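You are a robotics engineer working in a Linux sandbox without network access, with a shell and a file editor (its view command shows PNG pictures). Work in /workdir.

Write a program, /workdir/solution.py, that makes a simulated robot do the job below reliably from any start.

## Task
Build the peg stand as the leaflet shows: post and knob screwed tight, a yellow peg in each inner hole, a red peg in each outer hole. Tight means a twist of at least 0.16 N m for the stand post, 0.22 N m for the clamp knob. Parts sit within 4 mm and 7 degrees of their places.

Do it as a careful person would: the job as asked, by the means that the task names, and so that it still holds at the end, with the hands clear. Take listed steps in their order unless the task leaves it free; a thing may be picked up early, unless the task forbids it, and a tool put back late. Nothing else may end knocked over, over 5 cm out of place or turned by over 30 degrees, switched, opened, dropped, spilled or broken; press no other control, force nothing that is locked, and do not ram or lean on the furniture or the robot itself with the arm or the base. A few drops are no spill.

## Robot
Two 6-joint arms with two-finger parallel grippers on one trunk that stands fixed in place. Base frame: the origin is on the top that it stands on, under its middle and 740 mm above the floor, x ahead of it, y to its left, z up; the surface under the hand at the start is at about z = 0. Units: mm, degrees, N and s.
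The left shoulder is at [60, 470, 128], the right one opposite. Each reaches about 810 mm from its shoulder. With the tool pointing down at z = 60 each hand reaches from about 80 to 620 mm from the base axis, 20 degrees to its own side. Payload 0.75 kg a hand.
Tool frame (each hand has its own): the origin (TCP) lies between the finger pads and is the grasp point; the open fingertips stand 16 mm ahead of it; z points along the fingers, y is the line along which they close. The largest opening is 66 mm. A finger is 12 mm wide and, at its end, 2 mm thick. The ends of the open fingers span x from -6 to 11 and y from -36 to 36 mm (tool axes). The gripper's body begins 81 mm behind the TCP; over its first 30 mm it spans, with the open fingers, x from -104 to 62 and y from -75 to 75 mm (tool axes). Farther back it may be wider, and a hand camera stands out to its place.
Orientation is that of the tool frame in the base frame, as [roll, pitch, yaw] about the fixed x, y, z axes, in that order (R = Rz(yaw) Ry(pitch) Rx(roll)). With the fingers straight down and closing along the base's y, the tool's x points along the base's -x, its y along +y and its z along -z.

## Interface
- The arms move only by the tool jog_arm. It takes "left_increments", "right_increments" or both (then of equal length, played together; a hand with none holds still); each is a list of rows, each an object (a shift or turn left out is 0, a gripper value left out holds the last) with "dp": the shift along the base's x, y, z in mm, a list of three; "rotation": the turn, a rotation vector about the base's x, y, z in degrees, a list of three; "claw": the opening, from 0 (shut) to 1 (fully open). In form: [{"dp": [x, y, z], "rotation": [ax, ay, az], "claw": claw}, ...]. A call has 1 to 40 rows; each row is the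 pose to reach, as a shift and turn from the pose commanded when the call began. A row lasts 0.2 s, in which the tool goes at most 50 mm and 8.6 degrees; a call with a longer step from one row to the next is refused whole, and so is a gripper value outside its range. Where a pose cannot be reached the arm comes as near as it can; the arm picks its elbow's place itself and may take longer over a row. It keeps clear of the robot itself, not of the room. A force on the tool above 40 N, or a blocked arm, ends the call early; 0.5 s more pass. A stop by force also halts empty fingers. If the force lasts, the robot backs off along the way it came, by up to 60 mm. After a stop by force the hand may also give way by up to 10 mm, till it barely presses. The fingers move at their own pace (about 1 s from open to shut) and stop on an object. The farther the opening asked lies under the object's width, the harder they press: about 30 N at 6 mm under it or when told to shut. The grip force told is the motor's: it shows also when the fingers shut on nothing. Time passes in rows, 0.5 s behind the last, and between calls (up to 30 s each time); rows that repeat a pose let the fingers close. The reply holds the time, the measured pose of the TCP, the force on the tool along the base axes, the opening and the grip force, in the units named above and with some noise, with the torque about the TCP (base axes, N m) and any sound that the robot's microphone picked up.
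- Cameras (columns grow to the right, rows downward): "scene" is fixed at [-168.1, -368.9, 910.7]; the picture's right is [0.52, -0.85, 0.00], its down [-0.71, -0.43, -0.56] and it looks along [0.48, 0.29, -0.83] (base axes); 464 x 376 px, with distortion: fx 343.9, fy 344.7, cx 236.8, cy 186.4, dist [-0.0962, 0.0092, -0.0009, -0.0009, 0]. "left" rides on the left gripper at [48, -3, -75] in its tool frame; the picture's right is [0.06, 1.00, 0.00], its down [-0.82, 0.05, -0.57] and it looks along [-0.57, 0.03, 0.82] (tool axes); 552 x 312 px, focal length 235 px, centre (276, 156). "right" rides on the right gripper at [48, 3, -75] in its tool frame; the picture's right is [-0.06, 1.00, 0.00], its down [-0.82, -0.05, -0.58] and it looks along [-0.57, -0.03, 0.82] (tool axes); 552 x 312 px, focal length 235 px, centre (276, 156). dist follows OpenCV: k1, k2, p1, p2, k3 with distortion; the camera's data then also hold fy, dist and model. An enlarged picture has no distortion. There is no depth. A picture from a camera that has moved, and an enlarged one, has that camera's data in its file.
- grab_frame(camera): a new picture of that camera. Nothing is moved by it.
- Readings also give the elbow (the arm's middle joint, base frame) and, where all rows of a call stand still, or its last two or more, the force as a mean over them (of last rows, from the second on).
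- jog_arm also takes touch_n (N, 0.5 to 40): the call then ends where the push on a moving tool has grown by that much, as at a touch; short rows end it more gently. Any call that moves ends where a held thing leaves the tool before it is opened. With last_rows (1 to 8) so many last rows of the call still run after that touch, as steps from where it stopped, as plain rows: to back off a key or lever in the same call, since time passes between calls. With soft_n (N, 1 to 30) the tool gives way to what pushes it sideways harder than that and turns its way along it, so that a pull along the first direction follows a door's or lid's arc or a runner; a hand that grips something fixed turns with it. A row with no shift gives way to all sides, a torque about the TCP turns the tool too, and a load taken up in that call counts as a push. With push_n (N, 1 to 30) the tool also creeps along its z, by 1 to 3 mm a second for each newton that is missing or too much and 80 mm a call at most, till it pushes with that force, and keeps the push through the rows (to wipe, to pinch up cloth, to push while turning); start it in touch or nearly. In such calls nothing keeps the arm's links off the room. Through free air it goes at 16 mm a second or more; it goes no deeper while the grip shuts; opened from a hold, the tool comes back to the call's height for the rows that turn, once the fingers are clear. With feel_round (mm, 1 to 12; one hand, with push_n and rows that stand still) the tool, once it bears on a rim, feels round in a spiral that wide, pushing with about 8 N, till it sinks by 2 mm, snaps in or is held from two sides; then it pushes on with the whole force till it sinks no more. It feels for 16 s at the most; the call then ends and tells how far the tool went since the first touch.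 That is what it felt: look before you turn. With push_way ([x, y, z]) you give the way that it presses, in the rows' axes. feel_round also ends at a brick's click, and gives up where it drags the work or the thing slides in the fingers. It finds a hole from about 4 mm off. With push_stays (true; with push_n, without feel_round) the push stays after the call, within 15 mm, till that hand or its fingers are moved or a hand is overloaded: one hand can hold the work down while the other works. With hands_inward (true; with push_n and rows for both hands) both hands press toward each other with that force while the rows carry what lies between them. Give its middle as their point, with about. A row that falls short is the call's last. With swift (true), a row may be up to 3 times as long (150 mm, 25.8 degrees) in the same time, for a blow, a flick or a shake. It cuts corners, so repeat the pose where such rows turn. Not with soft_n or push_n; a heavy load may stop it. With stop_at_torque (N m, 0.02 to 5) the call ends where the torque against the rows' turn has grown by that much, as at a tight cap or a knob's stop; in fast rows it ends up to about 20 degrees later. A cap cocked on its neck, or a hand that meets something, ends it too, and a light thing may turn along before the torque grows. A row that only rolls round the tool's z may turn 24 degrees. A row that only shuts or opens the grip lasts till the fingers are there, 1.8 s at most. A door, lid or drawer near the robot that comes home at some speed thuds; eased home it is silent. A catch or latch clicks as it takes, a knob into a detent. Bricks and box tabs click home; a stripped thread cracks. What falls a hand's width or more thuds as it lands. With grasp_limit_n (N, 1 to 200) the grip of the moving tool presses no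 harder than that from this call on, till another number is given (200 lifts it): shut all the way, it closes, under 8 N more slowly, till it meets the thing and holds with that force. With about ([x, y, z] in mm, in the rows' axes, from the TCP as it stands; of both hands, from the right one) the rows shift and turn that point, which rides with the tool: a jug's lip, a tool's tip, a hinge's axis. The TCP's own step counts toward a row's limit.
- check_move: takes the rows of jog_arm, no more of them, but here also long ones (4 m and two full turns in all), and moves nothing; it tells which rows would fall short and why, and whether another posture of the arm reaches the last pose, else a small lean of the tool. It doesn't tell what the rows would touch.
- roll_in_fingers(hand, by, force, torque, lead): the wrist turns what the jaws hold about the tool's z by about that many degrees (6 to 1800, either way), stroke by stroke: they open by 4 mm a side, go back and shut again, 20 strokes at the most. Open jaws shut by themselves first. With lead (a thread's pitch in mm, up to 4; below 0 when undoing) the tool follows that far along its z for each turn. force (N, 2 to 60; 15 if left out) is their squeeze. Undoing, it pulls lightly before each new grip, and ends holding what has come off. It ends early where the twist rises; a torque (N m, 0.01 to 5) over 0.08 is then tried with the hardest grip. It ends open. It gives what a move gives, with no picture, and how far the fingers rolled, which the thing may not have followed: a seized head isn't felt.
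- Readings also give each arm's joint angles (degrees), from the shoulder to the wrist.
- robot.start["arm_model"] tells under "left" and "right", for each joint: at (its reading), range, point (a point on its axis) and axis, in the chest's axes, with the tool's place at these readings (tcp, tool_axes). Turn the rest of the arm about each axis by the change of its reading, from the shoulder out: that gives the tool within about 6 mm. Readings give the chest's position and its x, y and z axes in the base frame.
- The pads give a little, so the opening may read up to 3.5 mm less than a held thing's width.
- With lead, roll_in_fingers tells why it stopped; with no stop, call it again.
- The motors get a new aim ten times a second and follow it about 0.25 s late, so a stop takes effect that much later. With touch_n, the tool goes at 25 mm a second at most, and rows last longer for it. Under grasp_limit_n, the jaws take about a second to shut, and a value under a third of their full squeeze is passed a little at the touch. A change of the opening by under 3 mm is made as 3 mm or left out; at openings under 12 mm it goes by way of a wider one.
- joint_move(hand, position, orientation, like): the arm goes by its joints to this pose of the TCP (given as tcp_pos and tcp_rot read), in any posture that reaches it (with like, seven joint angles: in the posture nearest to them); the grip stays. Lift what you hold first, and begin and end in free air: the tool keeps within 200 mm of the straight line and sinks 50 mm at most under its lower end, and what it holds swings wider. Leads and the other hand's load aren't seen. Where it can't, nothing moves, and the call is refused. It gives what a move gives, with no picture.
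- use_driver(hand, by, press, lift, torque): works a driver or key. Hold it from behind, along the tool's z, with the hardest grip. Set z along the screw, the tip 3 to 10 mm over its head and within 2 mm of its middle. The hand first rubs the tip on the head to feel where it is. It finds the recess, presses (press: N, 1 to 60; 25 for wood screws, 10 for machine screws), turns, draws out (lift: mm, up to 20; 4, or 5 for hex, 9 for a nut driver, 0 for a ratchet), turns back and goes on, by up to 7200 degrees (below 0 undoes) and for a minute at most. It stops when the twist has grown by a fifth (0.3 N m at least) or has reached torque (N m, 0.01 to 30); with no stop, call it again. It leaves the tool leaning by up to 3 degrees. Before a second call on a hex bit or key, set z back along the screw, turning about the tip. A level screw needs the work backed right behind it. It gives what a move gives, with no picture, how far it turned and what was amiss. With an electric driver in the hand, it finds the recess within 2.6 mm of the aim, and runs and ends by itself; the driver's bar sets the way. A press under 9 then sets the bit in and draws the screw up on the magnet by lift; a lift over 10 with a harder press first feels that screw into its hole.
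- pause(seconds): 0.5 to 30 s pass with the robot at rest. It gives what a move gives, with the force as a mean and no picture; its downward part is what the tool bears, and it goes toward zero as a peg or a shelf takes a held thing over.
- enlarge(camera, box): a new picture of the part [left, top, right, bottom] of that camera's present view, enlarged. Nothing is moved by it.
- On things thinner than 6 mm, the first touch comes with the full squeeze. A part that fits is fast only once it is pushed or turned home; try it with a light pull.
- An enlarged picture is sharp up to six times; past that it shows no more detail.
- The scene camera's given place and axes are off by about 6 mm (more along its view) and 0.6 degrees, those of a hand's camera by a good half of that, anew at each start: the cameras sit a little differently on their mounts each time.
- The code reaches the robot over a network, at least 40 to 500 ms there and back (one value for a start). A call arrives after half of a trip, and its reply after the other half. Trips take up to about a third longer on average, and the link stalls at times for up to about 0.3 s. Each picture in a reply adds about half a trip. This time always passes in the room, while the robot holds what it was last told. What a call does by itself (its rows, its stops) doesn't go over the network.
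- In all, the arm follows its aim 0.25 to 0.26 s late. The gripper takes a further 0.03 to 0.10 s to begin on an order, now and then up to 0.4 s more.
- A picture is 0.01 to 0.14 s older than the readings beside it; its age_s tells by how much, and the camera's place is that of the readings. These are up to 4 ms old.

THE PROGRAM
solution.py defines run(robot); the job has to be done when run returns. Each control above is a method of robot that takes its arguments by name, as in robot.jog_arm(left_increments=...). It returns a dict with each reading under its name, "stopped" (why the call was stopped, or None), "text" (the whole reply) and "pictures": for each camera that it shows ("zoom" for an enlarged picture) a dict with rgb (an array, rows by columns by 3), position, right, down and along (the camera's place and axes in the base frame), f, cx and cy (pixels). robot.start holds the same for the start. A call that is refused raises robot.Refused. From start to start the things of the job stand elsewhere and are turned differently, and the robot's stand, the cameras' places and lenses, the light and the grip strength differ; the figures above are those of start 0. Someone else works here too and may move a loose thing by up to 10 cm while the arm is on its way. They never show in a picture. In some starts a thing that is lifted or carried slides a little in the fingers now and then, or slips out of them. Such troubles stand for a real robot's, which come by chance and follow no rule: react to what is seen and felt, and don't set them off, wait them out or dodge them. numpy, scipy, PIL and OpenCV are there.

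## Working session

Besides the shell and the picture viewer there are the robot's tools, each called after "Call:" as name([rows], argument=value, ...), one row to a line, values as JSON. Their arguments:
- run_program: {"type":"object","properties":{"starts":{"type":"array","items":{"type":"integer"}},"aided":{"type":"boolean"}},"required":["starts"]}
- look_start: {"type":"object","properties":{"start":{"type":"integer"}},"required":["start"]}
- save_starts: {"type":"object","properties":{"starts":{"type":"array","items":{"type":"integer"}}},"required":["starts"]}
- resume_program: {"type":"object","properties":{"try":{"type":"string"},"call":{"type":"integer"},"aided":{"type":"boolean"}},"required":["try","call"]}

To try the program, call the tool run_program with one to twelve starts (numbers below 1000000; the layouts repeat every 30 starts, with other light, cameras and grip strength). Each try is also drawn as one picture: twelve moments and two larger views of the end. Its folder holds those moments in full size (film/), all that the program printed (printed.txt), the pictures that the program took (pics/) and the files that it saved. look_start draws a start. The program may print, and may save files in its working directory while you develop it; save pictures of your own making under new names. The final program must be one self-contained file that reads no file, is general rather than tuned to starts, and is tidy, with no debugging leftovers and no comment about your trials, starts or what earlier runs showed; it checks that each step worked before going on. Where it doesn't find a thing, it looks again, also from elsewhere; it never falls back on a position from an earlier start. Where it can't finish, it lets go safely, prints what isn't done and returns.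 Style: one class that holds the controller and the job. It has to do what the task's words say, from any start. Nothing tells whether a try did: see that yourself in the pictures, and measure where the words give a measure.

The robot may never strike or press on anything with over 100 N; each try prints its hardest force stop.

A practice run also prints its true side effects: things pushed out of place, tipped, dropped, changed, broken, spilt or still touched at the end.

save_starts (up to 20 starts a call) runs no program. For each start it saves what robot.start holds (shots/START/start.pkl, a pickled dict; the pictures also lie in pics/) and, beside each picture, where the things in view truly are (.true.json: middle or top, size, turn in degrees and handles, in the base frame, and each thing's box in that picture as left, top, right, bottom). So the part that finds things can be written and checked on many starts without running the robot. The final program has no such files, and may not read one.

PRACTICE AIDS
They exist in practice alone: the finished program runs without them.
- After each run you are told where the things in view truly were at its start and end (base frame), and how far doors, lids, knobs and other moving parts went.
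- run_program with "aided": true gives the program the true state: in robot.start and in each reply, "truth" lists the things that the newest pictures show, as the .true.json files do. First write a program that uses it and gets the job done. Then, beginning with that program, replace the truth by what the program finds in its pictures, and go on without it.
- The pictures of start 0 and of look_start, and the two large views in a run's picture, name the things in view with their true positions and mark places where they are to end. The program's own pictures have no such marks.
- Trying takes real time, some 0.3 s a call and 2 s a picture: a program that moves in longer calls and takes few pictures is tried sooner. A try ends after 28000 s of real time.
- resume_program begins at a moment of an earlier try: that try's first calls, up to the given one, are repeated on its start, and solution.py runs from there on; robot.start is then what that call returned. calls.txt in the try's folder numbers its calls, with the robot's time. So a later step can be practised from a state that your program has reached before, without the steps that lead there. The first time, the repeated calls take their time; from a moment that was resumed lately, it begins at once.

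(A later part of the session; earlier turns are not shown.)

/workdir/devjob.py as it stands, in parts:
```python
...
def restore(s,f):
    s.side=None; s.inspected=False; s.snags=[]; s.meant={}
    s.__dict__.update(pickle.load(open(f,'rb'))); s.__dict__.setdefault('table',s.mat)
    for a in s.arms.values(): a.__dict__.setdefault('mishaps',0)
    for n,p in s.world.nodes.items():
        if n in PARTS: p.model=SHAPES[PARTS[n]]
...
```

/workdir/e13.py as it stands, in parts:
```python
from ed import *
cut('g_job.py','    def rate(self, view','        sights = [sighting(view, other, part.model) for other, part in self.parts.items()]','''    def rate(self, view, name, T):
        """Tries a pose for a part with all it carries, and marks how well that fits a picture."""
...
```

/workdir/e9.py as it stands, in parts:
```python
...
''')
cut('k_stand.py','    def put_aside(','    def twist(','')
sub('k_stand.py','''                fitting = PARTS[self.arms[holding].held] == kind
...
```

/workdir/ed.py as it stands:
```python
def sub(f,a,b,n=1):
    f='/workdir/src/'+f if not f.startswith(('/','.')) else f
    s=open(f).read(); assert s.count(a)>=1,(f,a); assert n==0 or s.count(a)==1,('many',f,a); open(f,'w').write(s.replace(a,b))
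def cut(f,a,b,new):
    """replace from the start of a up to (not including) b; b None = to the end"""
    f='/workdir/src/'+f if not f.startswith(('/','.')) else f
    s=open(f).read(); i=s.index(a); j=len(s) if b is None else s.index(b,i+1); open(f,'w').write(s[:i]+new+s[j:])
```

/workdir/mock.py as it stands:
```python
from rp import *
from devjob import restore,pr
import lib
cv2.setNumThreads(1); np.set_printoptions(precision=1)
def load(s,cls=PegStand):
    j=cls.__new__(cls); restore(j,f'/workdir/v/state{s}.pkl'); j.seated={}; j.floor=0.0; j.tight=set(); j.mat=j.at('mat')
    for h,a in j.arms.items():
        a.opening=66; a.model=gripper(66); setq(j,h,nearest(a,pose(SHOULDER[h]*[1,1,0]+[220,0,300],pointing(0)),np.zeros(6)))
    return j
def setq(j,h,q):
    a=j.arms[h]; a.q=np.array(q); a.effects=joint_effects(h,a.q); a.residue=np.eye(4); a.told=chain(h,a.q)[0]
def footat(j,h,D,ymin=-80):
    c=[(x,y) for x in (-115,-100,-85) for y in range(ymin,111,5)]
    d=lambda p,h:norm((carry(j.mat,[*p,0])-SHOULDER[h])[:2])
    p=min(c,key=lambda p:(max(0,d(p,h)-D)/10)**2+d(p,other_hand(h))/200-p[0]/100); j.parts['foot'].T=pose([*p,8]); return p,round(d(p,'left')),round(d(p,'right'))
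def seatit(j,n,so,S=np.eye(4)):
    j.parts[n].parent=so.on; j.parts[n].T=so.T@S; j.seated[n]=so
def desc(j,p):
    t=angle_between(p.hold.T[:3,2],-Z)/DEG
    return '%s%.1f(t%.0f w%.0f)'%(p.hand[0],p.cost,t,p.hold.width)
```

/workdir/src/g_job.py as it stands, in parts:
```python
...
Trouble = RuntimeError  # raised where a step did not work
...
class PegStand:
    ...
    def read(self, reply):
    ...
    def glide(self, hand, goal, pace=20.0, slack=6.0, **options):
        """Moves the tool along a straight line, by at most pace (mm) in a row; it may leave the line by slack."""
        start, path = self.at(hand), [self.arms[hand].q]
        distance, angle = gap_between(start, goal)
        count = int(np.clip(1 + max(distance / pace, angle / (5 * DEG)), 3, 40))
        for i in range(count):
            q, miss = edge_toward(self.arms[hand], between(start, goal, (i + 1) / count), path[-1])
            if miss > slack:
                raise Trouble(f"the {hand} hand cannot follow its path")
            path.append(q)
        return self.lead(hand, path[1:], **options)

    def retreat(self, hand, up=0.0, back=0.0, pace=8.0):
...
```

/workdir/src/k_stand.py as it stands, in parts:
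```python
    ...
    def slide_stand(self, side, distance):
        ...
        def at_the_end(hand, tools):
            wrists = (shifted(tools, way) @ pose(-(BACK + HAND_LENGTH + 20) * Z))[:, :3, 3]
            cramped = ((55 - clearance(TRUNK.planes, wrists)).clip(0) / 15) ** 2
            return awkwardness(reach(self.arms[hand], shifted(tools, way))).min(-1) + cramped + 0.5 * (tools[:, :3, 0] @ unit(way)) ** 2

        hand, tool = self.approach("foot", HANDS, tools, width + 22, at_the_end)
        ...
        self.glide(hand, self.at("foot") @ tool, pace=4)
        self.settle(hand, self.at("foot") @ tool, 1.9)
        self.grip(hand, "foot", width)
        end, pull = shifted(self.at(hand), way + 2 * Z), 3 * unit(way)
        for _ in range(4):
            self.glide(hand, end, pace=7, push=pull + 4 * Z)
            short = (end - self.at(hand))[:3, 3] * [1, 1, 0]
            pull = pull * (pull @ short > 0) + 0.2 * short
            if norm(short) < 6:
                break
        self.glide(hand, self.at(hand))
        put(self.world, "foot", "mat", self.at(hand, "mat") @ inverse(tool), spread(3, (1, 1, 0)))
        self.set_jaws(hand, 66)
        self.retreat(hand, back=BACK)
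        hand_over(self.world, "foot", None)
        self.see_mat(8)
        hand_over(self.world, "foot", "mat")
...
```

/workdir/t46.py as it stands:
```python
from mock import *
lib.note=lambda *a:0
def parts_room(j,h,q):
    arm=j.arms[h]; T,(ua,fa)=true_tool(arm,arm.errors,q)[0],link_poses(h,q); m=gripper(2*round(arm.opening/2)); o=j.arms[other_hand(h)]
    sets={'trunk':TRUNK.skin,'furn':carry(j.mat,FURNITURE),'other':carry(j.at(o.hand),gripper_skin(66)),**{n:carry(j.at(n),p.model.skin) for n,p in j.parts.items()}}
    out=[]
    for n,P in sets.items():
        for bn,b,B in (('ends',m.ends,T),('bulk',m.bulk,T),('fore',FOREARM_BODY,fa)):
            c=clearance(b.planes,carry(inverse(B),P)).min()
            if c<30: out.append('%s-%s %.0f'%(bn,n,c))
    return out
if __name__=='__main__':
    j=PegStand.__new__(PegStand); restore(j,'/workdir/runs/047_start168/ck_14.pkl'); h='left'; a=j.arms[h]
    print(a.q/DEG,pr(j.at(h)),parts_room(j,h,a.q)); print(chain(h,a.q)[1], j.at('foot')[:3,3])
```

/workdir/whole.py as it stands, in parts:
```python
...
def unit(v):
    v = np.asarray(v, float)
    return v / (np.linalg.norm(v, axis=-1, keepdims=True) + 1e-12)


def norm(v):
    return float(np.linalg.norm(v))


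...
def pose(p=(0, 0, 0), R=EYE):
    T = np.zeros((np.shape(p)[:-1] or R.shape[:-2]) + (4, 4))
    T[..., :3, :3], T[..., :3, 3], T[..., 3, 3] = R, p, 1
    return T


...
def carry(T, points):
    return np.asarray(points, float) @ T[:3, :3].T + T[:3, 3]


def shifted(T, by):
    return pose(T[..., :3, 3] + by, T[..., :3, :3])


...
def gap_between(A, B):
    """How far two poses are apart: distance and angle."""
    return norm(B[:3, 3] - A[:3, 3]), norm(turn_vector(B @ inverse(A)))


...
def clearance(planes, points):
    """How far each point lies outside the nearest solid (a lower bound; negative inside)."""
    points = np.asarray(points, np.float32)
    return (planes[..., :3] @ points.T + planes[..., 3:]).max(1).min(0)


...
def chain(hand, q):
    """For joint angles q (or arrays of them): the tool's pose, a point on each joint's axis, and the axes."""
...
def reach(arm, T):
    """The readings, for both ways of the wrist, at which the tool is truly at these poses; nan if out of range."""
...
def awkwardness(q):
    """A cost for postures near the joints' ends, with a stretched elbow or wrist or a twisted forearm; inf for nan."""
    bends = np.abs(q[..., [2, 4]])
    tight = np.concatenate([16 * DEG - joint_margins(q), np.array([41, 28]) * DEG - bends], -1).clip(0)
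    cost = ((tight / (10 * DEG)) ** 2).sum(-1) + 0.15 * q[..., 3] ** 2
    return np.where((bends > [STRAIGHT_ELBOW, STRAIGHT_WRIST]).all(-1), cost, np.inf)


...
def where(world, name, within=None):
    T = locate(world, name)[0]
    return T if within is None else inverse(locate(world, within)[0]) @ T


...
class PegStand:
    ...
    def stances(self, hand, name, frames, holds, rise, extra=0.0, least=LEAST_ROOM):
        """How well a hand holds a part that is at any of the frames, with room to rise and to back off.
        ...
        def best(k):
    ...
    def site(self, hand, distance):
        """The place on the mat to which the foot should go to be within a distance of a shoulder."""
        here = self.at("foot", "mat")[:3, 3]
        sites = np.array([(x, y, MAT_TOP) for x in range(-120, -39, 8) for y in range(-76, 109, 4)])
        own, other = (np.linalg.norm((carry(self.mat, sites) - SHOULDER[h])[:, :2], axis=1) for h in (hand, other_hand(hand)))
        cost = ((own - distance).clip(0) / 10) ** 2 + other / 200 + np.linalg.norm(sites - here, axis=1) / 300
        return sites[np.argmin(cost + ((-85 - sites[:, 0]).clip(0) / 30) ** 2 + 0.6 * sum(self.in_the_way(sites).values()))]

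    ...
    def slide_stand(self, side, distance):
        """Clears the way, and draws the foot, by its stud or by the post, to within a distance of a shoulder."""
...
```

```bash
cd /workdir; cat > t48.py <<'E'
from t46 import *
import glob,re
class Done(BaseException): pass
def ap(s,name,hands,tools,opening,extra):
    tools,hold=s.at(name)@tools,Record(T=pose(),opening=opening)
    out=[]
    for hand in hands:
        w=np.abs(bearing_many((tools@pose(-HAND_LENGTH*Z))[:,:3,3]-SHOULDER[hand]))/DEG
        for lo,hi in ((0,62),(62,74),(74,180)):
            st=s.stances(hand,None,tools,[hold],25.0,extra(hand,tools)+np.where((w>=lo)&(w<hi),0,np.inf)).best(0)
            if st: out.append('%s %s %.1f'%(hand[0],(st.backed/DEG).round().astype(int)[[0,2,4]],st.cost))
    print('    ',' | '.join(out)); raise Done
def bearing_many(v): return np.arctan2(v[:,1],v[:,0])
for d in sorted(glob.glob('/workdir/runs/04[4-7]_start*')):
    if not os.path.exists(d+'/log.txt'): continue
    L=open(d+'/log.txt').read().split('\n')
    for i,l in enumerate(L):
        m=re.search(r'checkpoint (\d+)',l)
        if m: ck=int(m.group(1))
        if 'STEP slide_stand' in l and 'right' in l:
            j=PegStand.__new__(PegStand); restore(j,d+'/ck_%02d.pkl'%ck); j.approach=functools.partial(ap,j)
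            print(d[-12:],ck,j.at('foot')[:2,3].round(),carry(j.mat,j.site('right',480))[:2].round())
            try: j.slide_stand('right',480)
            except Done: pass
            except AttributeError: print('    clears way')
E
export OMP_NUM_THREADS=1; python t48.py
```

```text
046_start107 17 [272. 111.] [238.  -6.]
     l [-27 105  82] 0.5 | l [-63 158 -44] 1.1 | l [-84 135  44] 0.7 | r [ 55 106 -39] 1.4 | r [ 64 113 -29] 1.3 | r [86 91 45] 0.7
046_start118 14 [232.  68.] [266. -38.]
     l [-37  99  82] 0.4 | l [-69 154 -44] 1.1 | l [-85 147 -39] 0.6 | r [ 57 111  35] 0.8 | r [ 75 128 -35] 1.1 | r [ 92 111 -46] 0.5
046_start128 17 [271.  95.] [267. -36.]
     l [-30 101  84] 0.4 | l [-63 156 -43] 1.1 | l [-89 139 -51] 0.6 | r [49 79 62] 0.5 | r [ 75 118 -32] 1.2 | r [ 82 104  30] 0.6
046_start128 18 [272. -25.] [269. -36.]
     l [-52 124 -35] 0.5 | l [-61 133 -36] 1.1 | l [-88 109  49] 0.6 | r [ 37  65 102] 1.4 | r [ 79 132 -29] 0.5 | r [ 89  58 103] 0.2
046_start133 19 [273.  82.] [263. -36.]
     l [-35  87  91] 0.4 | l [-71 152 -44] 1.1 | l [-84 143 -42] 1.0 | r [47 51 87] 0.4 | r [ 72 121 -30] 1.2 | r [ 86 100  43] 0.6
046_start135 25 [300. 109.] [297. -54.]
     l [-29 104  76] 1.0 | l [-80 143 -42] 0.5 | l [-85 116  63] 0.5 | r [49 74 63] 0.7 | r [ 75 111 -28] 1.4 | r [81 96 34] 0.6
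046_start141 19 [297. 115.] [297. -49.]
     l [-61 157 -48] 1.1 | l [-79 152 -53] 1.4 | l [-89 112  70] 0.3 | r [46 59 74] 0.5 | r [ 59 109 -28] 1.4 | r [87 52 80] 0.4
046_start142 18 [304. 116.] [314. -62.]
     l [-27 117  65] 0.8 | l [-80 131  47] 1.0 | l [-87 108  77] 0.4 | r [48 73 60] 0.6 | r [ 74 109 -29] 1.3 | r [87 59 72] 0.4
046_start143 17 [282.  95.] [294. -46.]
     l [-29  97  87] 0.4 | l [-77 150 -45] 1.3 | l [-87 110  72] 0.7 | r [52 91 48] 0.7 | r [ 74 116 -30] 1.2 | r [87 93 46] 0.6
046_start143 18 [301. -38.] [306. -57.]
     l [-41  68  85] 0.4 | l [-69 127 -30] 1.2 | l [-87  72  82] 0.9 | r [ 73 132 -23] 0.9 | r [86 62 99] 0.3
046_start146 19 [267.  93.] [271. -41.]
     l [-32 128  58] 0.7 | l [-78 145 -28] 0.6 | l [-90 140 -50] 0.6 | r [47 59 80] 0.5 | r [ 65 119 -31] 1.2 | r [ 82 104  31] 0.6
046_start147 18 [278.  88.] [273. -42.]
     l [-32 128  56] 0.8 | l [-65 152 -41] 1.1 | l [-87 105  75] 0.3 | r [48 73 68] 0.5 | r [ 61 114 -24] 0.8 | r [89 61 75] 0.3
/046_start91 16 [284.  91.] [272. -38.]
     l [-26 123  66] 1.1 | l [-70 150 -34] 0.9 | l [-83 143 -46] 0.6 | r [52 98 40] 0.8 | r [ 67 118 -31] 1.2 | r [ 83 101  34] 0.6
/046_start91 17 [271. -26.] [273. -41.]
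     l [-43  49 100] 0.4 | l [-69 134 -37] 1.1 | l [-85 113  42] 0.7 | r [37 73 96] 1.5 | r [ 72 139 -30] 1.2 | r [ 82 129 -34] 0.5
/046_start94 18 [267.  86.] [260. -33.]
     l [-37 138 -44] 0.7 | l [-79 148 -40] 0.4 | l [-90 139 -53] 0.7 | r [48 84 60] 0.6 | r [ 65 121 -32] 1.1 | r [ 82 107  30] 0.6
047_start152 12 [300. 109.] [311. -60.]
     l [-26 128  56] 0.8 | l [-73 144 -31] 0.6 | l [-87 111  73] 0.3 | r [45 60 75] 0.5 | r [ 66 114 -26] 1.5 | r [87 60 77] 0.4
047_start159 13 [298. 111.] [285. -46.]
     l [-24 119  66] 0.7 | l [-78 147 -43] 0.5 | l [-87 109  76] 0.3 | r [49 78 58] 0.6 | r [ 76 110 -31] 1.2 | r [81 95 36] 0.6
047_start160 13 [263.  81.] [261. -33.]
     l [-36  90  88] 0.3 | l [-75 152 -47] 1.2 | l [-87 143 -46] 0.4 | r [48 52 85] 0.4 | r [ 72 122 -32] 1.1 | r [ 81 114 -30] 0.9
047_start162 12 [260.  80.] [268. -39.]
     l [-33 129  61] 0.9 | l [-80 143 -30] 0.6 | l [-82 147 -38] 0.9 | r [ 53 102  41] 0.8 | r [ 68 123 -32] 1.1 | r [ 85 107  34] 0.6
047_start164 13 [301. 101.] [293. -51.]
     l [-29 125  57] 0.7 | l [-75 146 -37] 0.3 | l [-86 108  70] 0.7 | r [47 66 68] 0.9 | r [ 69 115 -30] 1.2 | r [88 56 75] 0.4
047_start168 13 [292. 102.] [273. -40.]
     l [-30 136 -46] 0.7 | l [-69 146 -25] 0.7 | l [-86 100  82] 0.3 | r [48 73 66] 0.5 | r [ 74 115 -28] 1.3 | r [86 91 48] 0.6
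047_start169 11 [240.  78.] [244. -26.]
     l [-35  98  84] 0.4 | l [-64 155 -45] 1.1 | l [-92 140 -49] 0.6 | r [48 58 86] 0.4 | r [ 73 125 -34] 1.1 | r [ 88 105  39] 0.6
047_start170 13 [264.  81.] [246. -27.]
     l [-31 100  82] 0.5 | l [-64 154 -44] 1.1 | l [-87 135  45] 0.7 | r [ 52 101  42] 0.8 | r [ 66 123 -34] 1.1 | r [ 84 108  31] 0.7
047_start174 11 [286.  96.] [273. -40.]
     l [-28 127  61] 1.1 | l [-75 144 -29] 0.5 | l [-87 139 -51] 0.6 | r [51 91 44] 0.7 | r [ 74 116 -33] 1.1 | r [86 91 44] 0.6
047_start175 11 [265.  84.] [240. -18.]
     l [-31 105  79] 0.5 | l [-72 153 -43] 1.2 | l [-84 143 -42] 0.5 | r [51 93 49] 0.7 | r [ 63 116 -26] 0.9 | r [ 87 101  39] 0.7
047_start178 16 [225.  68.] [264. -37.]
     l [-37 133 -56] 0.9 | l [-76 153 -45] 1.1 | l [-90 144 -43] 0.5 | r [52 96 56] 0.6 | r [ 72 128 -35] 1.1 | r [ 91 115 -42] 0.4
047_start179 12 [277.  82.] [318. -66.]
     l [-33 131  51] 0.8 | l [-70 152 -44] 1.2 | l [-90 116  67] 0.4 | r [ 58 116 -27] 0.6 | r [ 68 122 -31] 1.2 | r [ 84 103  37] 0.5
```

```bash
cd /workdir; cp -r src src_bak9; cat > e14.py <<'E'
from ed import *
sub('k_stand.py','''            cramped = ((55 - clearance(TRUNK.planes, wrists)).clip(0) / 15) ** 2
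            return awkwardness(reach(self.arms[hand], shifted(tools, way))).min(-1) + cramped + 0.5 * (tools[:, :3, 0] @ unit(way)) ** 2
''','''            across = np.abs(unit((wrists - SHOULDER[hand]) * [1, 1, 0])[:, 1]) > 0.9
            cramped = ((55 - clearance(TRUNK.planes, wrists)).clip(0) / 15) ** 2 + across
            return awkwardness(reach(self.arms[hand], shifted(tools, way))).min(-1) + cramped + 0.5 * (tools[:, :3, 0] @ unit(way)) ** 2
''')
sub('k_stand.py','if norm(short) < 6:','if norm(short) < 4:')
sub('g_job.py','''                raise Trouble(f"the {hand} hand cannot follow its path")
            path.append(q)
''','''                raise Trouble(f"the {hand} hand cannot follow its path")
            step = np.divide(gap_between(chain(hand, path[-1])[0], chain(hand, q)[0]), (40, 6.5 * DEG))
            path.append(path[-1] + (q - path[-1]) / max(1, *step))
''')
E
python e14.py; export OMP_NUM_THREADS=1; python t48.py | grep -v start | head -30; time python t11.py 13 4 12 2>&1 | tail -20
```

```text
     l [-27 105  82] 0.5 | l [-63 158 -44] 2.1 | l [-84 135  44] 1.7 | r [ 55 106 -39] 1.4 | r [ 64 113 -29] 1.3 | r [86 91 45] 1.7
     l [-37  99  82] 0.4 | l [-69 154 -44] 2.1 | l [-85 147 -39] 1.6 | r [ 57 111  35] 0.8 | r [ 75 128 -35] 1.1 | r [ 92 111 -46] 1.5
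     l [-30 101  84] 0.4 | l [-63 156 -43] 2.1 | l [-89 139 -51] 1.6 | r [49 79 62] 0.5 | r [ 65 118 -31] 1.2 | r [ 82 104  30] 1.6
     l [-52 124 -35] 0.5 | l [-61 133 -36] 1.1 | l [-88 109  49] 1.6 | r [ 37  65 102] 1.4 | r [ 79 132 -29] 1.5 | r [ 89  58 103] 1.2
     l [-35  87  91] 0.4 | l [-71 152 -44] 2.1 | l [-84 143 -42] 2.0 | r [47 51 87] 0.4 | r [ 61 119 -32] 1.2 | r [ 86 100  43] 1.6
     l [-29 104  76] 1.0 | l [-80 143 -42] 1.5 | l [-85 116  63] 1.5 | r [49 74 63] 0.7 | r [ 65 112 -25] 1.6 | r [81 96 34] 1.6
     l [-41 154 -51] 1.2 | l [-79 152 -53] 2.4 | l [-89 112  70] 1.3 | r [46 59 74] 0.5 | r [ 59 109 -28] 1.4 | r [87 52 80] 1.4
     l [-27 117  65] 0.8 | l [-80 131  47] 2.0 | l [-87 108  77] 1.4 | r [48 73 60] 0.6 | r [ 74 109 -29] 1.3 | r [87 59 72] 1.4
     l [-29  97  87] 0.4 | l [-77 150 -45] 2.3 | l [-87 110  72] 1.7 | r [52 91 48] 0.7 | r [ 74 116 -30] 1.2 | r [87 93 46] 1.6
     l [-41  68  85] 0.4 | l [-69 127 -30] 2.2 | l [-87  72  82] 1.9 | r [ 73 132 -23] 1.9 | r [86 62 99] 1.3
     l [-32 128  58] 0.7 | l [-78 145 -28] 1.6 | l [-90 140 -50] 1.6 | r [47 59 80] 0.5 | r [ 65 119 -31] 1.2 | r [ 82 104  31] 1.6
     l [-32 128  56] 0.8 | l [-65 152 -41] 2.1 | l [-87 105  75] 1.3 | r [48 73 68] 0.5 | r [ 61 114 -24] 0.8 | r [89 61 75] 1.3
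     l [-26 123  66] 1.1 | l [-70 150 -34] 1.9 | l [-83 143 -46] 1.6 | r [52 98 40] 0.8 | r [ 67 118 -31] 1.2 | r [ 83 101  34] 1.6
     l [-43  49 100] 0.4 | l [-69 134 -37] 2.1 | l [-85 113  42] 1.7 | r [37 73 96] 1.5 | r [ 72 139 -30] 2.2 | r [ 82 129 -34] 1.5
     l [-37 138 -44] 0.7 | l [-79 148 -40] 1.4 | l [-90 139 -53] 1.7 | r [48 84 60] 0.6 | r [ 65 121 -32] 1.1 | r [ 82 107  30] 1.6
     l [-26 128  56] 0.8 | l [-73 144 -31] 1.6 | l [-87 111  73] 1.3 | r [45 60 75] 0.5 | r [ 66 114 -26] 1.5 | r [87 60 77] 1.4
     l [-24 119  66] 0.7 | l [-78 147 -43] 1.5 | l [-87 109  76] 1.3 | r [49 78 58] 0.6 | r [ 67 113 -26] 1.5 | r [81 95 36] 1.6
     l [-36  90  88] 0.3 | l [-75 152 -47] 2.2 | l [-87 143 -46] 1.4 | r [48 52 85] 0.4 | r [ 61 120 -35] 1.2 | r [ 81 114 -30] 1.9
     l [-33 129  61] 0.9 | l [-80 143 -30] 1.6 | l [-82 147 -38] 1.9 | r [ 53 102  41] 0.8 | r [ 68 123 -32] 1.1 | r [ 85 107  34] 1.6
     l [-29 125  57] 0.7 | l [-75 146 -37] 1.3 | l [-86 108  70] 1.7 | r [47 66 68] 0.9 | r [ 69 115 -30] 1.2 | r [88 56 75] 1.4
     l [-30 136 -46] 0.7 | l [-69 146 -25] 1.7 | l [-86 100  82] 1.3 | r [48 73 66] 0.5 | r [ 64 115 -28] 1.4 | r [86 91 48] 1.6
     l [-35  98  84] 0.4 | l [-64 155 -45] 2.1 | l [-92 140 -49] 1.6 | r [48 58 86] 0.4 | r [ 62 123 -37] 1.2 | r [ 88 105  39] 1.6
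     l [-31 100  82] 0.5 | l [-64 154 -44] 2.1 | l [-87 135  45] 1.7 | r [ 52 101  42] 0.8 | r [ 66 123 -34] 1.1 | r [ 84 108  31] 1.7
     l [-28 127  61] 1.1 | l [-75 144 -29] 1.5 | l [-87 139 -51] 1.6 | r [51 91 44] 0.7 | r [ 64 116 -33] 1.2 | r [86 91 44] 1.6
     l [-31 105  79] 0.5 | l [-72 153 -43] 2.2 | l [-84 143 -42] 1.5 | r [51 93 49] 0.7 | r [ 63 116 -26] 0.9 | r [ 87 101  39] 1.7
     l [-37 133 -56] 0.9 | l [-76 153 -45] 2.1 | l [-90 144 -43] 1.5 | r [52 96 56] 0.6 | r [ 72 128 -35] 1.1 | r [ 91 115 -42] 1.4
     l [-33 131  51] 0.8 | l [-70 152 -44] 2.2 | l [-90 116  67] 1.4 | r [ 58 116 -27] 0.6 | r [ 68 122 -31] 1.2 | r [ 78 119 -36] 1.2
13 slide Al0.0(t0 w27) down slide Pr0.0(t90) >0.0 screw Hl0.1(t20 w58) >0.2 Al1.4(t170 w27) Ar0.0(t30 w27) >0.1 Al0.0(t30 w27) >0.2 Al0.0(t20 w27) >0.1 Al0.0(t10 w27) >0.0 Kr0.0(t40 w32) >0.0 screw slide . . . . . . . . | sim 1345 pics 181 cpu 30
4 slide Pr0.6(t90) >0.0 screw Hr0.6(t40 w58) >0.6 Al0.0(t90 w11) >0.0 Al1.3(t0 w27) >0.0 Al0.0(t10 w27) >0.2 Al0.0(t20 w27) >0.0 Kr0.0(t40 w32) >0.0 screw slide . . . . . . . . | sim 1268 pics 173 cpu 25
12 slide Al0.0(t0 w27) down slide Pl0.3(t90) >0.0 screw Hl0.3(t10 w58) >0.1 Al0.4(t90 w11) >0.1 Al1.0(t0 w27) >0.1 Al0.0(t0 w27) >0.5 Al0.0(t20 w27) >0.0 Kr0.0(t40 w32) >0.0 screw slide . . . . . . . . | sim 1284 pics 177 cpu 25
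real	1m20.514s
user	1m19.734s
sys	0m0.531s
```

```bash
cd /workdir; cat > e15.py <<'E'
from ed import *
sub('k_stand.py','''            across = np.abs(unit((wrists - SHOULDER[hand]) * [1, 1, 0])[:, 1]) > 0.9
            cramped = ((55 - clearance(TRUNK.planes, wrists)).clip(0) / 15) ** 2 + across
''','''            behind_stand = (np.abs(unit((wrists - SHOULDER[hand]) * [1, 1, 0])[:, 1]) > 0.9) * bool(self.seated)
            cramped = ((55 - clearance(TRUNK.planes, wrists)).clip(0) / 15) ** 2 + behind_stand
''')
E
python e15.py; export OMP_NUM_THREADS=1; python t48.py | grep -v start | head -3; python t11.py 8 2>&1 | tail; ./mk "" 12; cat solution.py; ls runs | sed 's/.*start//' | sort -n | uniq | tr '\n' ' '; df -h /workdir | tail -1
```

```text
     l [-27 105  82] 0.5 | l [-63 158 -44] 2.1 | l [-84 135  44] 1.7 | r [ 55 106 -39] 1.4 | r [ 64 113 -29] 1.3 | r [86 91 45] 1.7
     l [-37  99  82] 0.4 | l [-69 154 -44] 2.1 | l [-85 147 -39] 1.6 | r [ 57 111  35] 0.8 | r [ 75 128 -35] 1.1 | r [ 92 111 -46] 1.5
     l [-30 101  84] 0.4 | l [-63 156 -43] 2.1 | l [-89 139 -51] 1.6 | r [49 79 62] 0.5 | r [ 65 118 -31] 1.2 | r [ 82 104  30] 1.6
8 slide Pr0.0(t90) >0.0 screw Hl0.4(t10 w58) >0.1 Al0.1(t30 w27) >0.1 Al0.0(t30 w27) >0.1 Al0.0(t20 w27) >0.0 Al0.0(t20 w27) >0.0 Kr0.0(t40 w32) >0.0 screw slide . . . . . . . . | sim 1261 pics 173 cpu 26
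import sys; sys.path.insert(0,'/workdir')
import devjob, lib
def run(robot):
    lib.STOP_FAILS=12; lib.STOP_AT=None
    devjob.go(robot, state=None)
0 2 4 10 12 13 30 31 32 33 34 35 36 37 38 39 40 41 42 43 44 45 46 47 48 49 50 51 52 53 54 56 60 61 63 64 65 66 67 68 69 70 71 72 73 74 75 76 77 78 79 80 81 82 83 84 85 86 87 88 89 90 91 92 93 94 95 96 97 98 101 102 103 105 106 107 109 111 112 116 118 119 128 133 135 137 139 141 142 143 146 147 152 159 160 162 164 168 169 170 174 175 178 179 /dev/vda        252G   25G   58G  30% /
```

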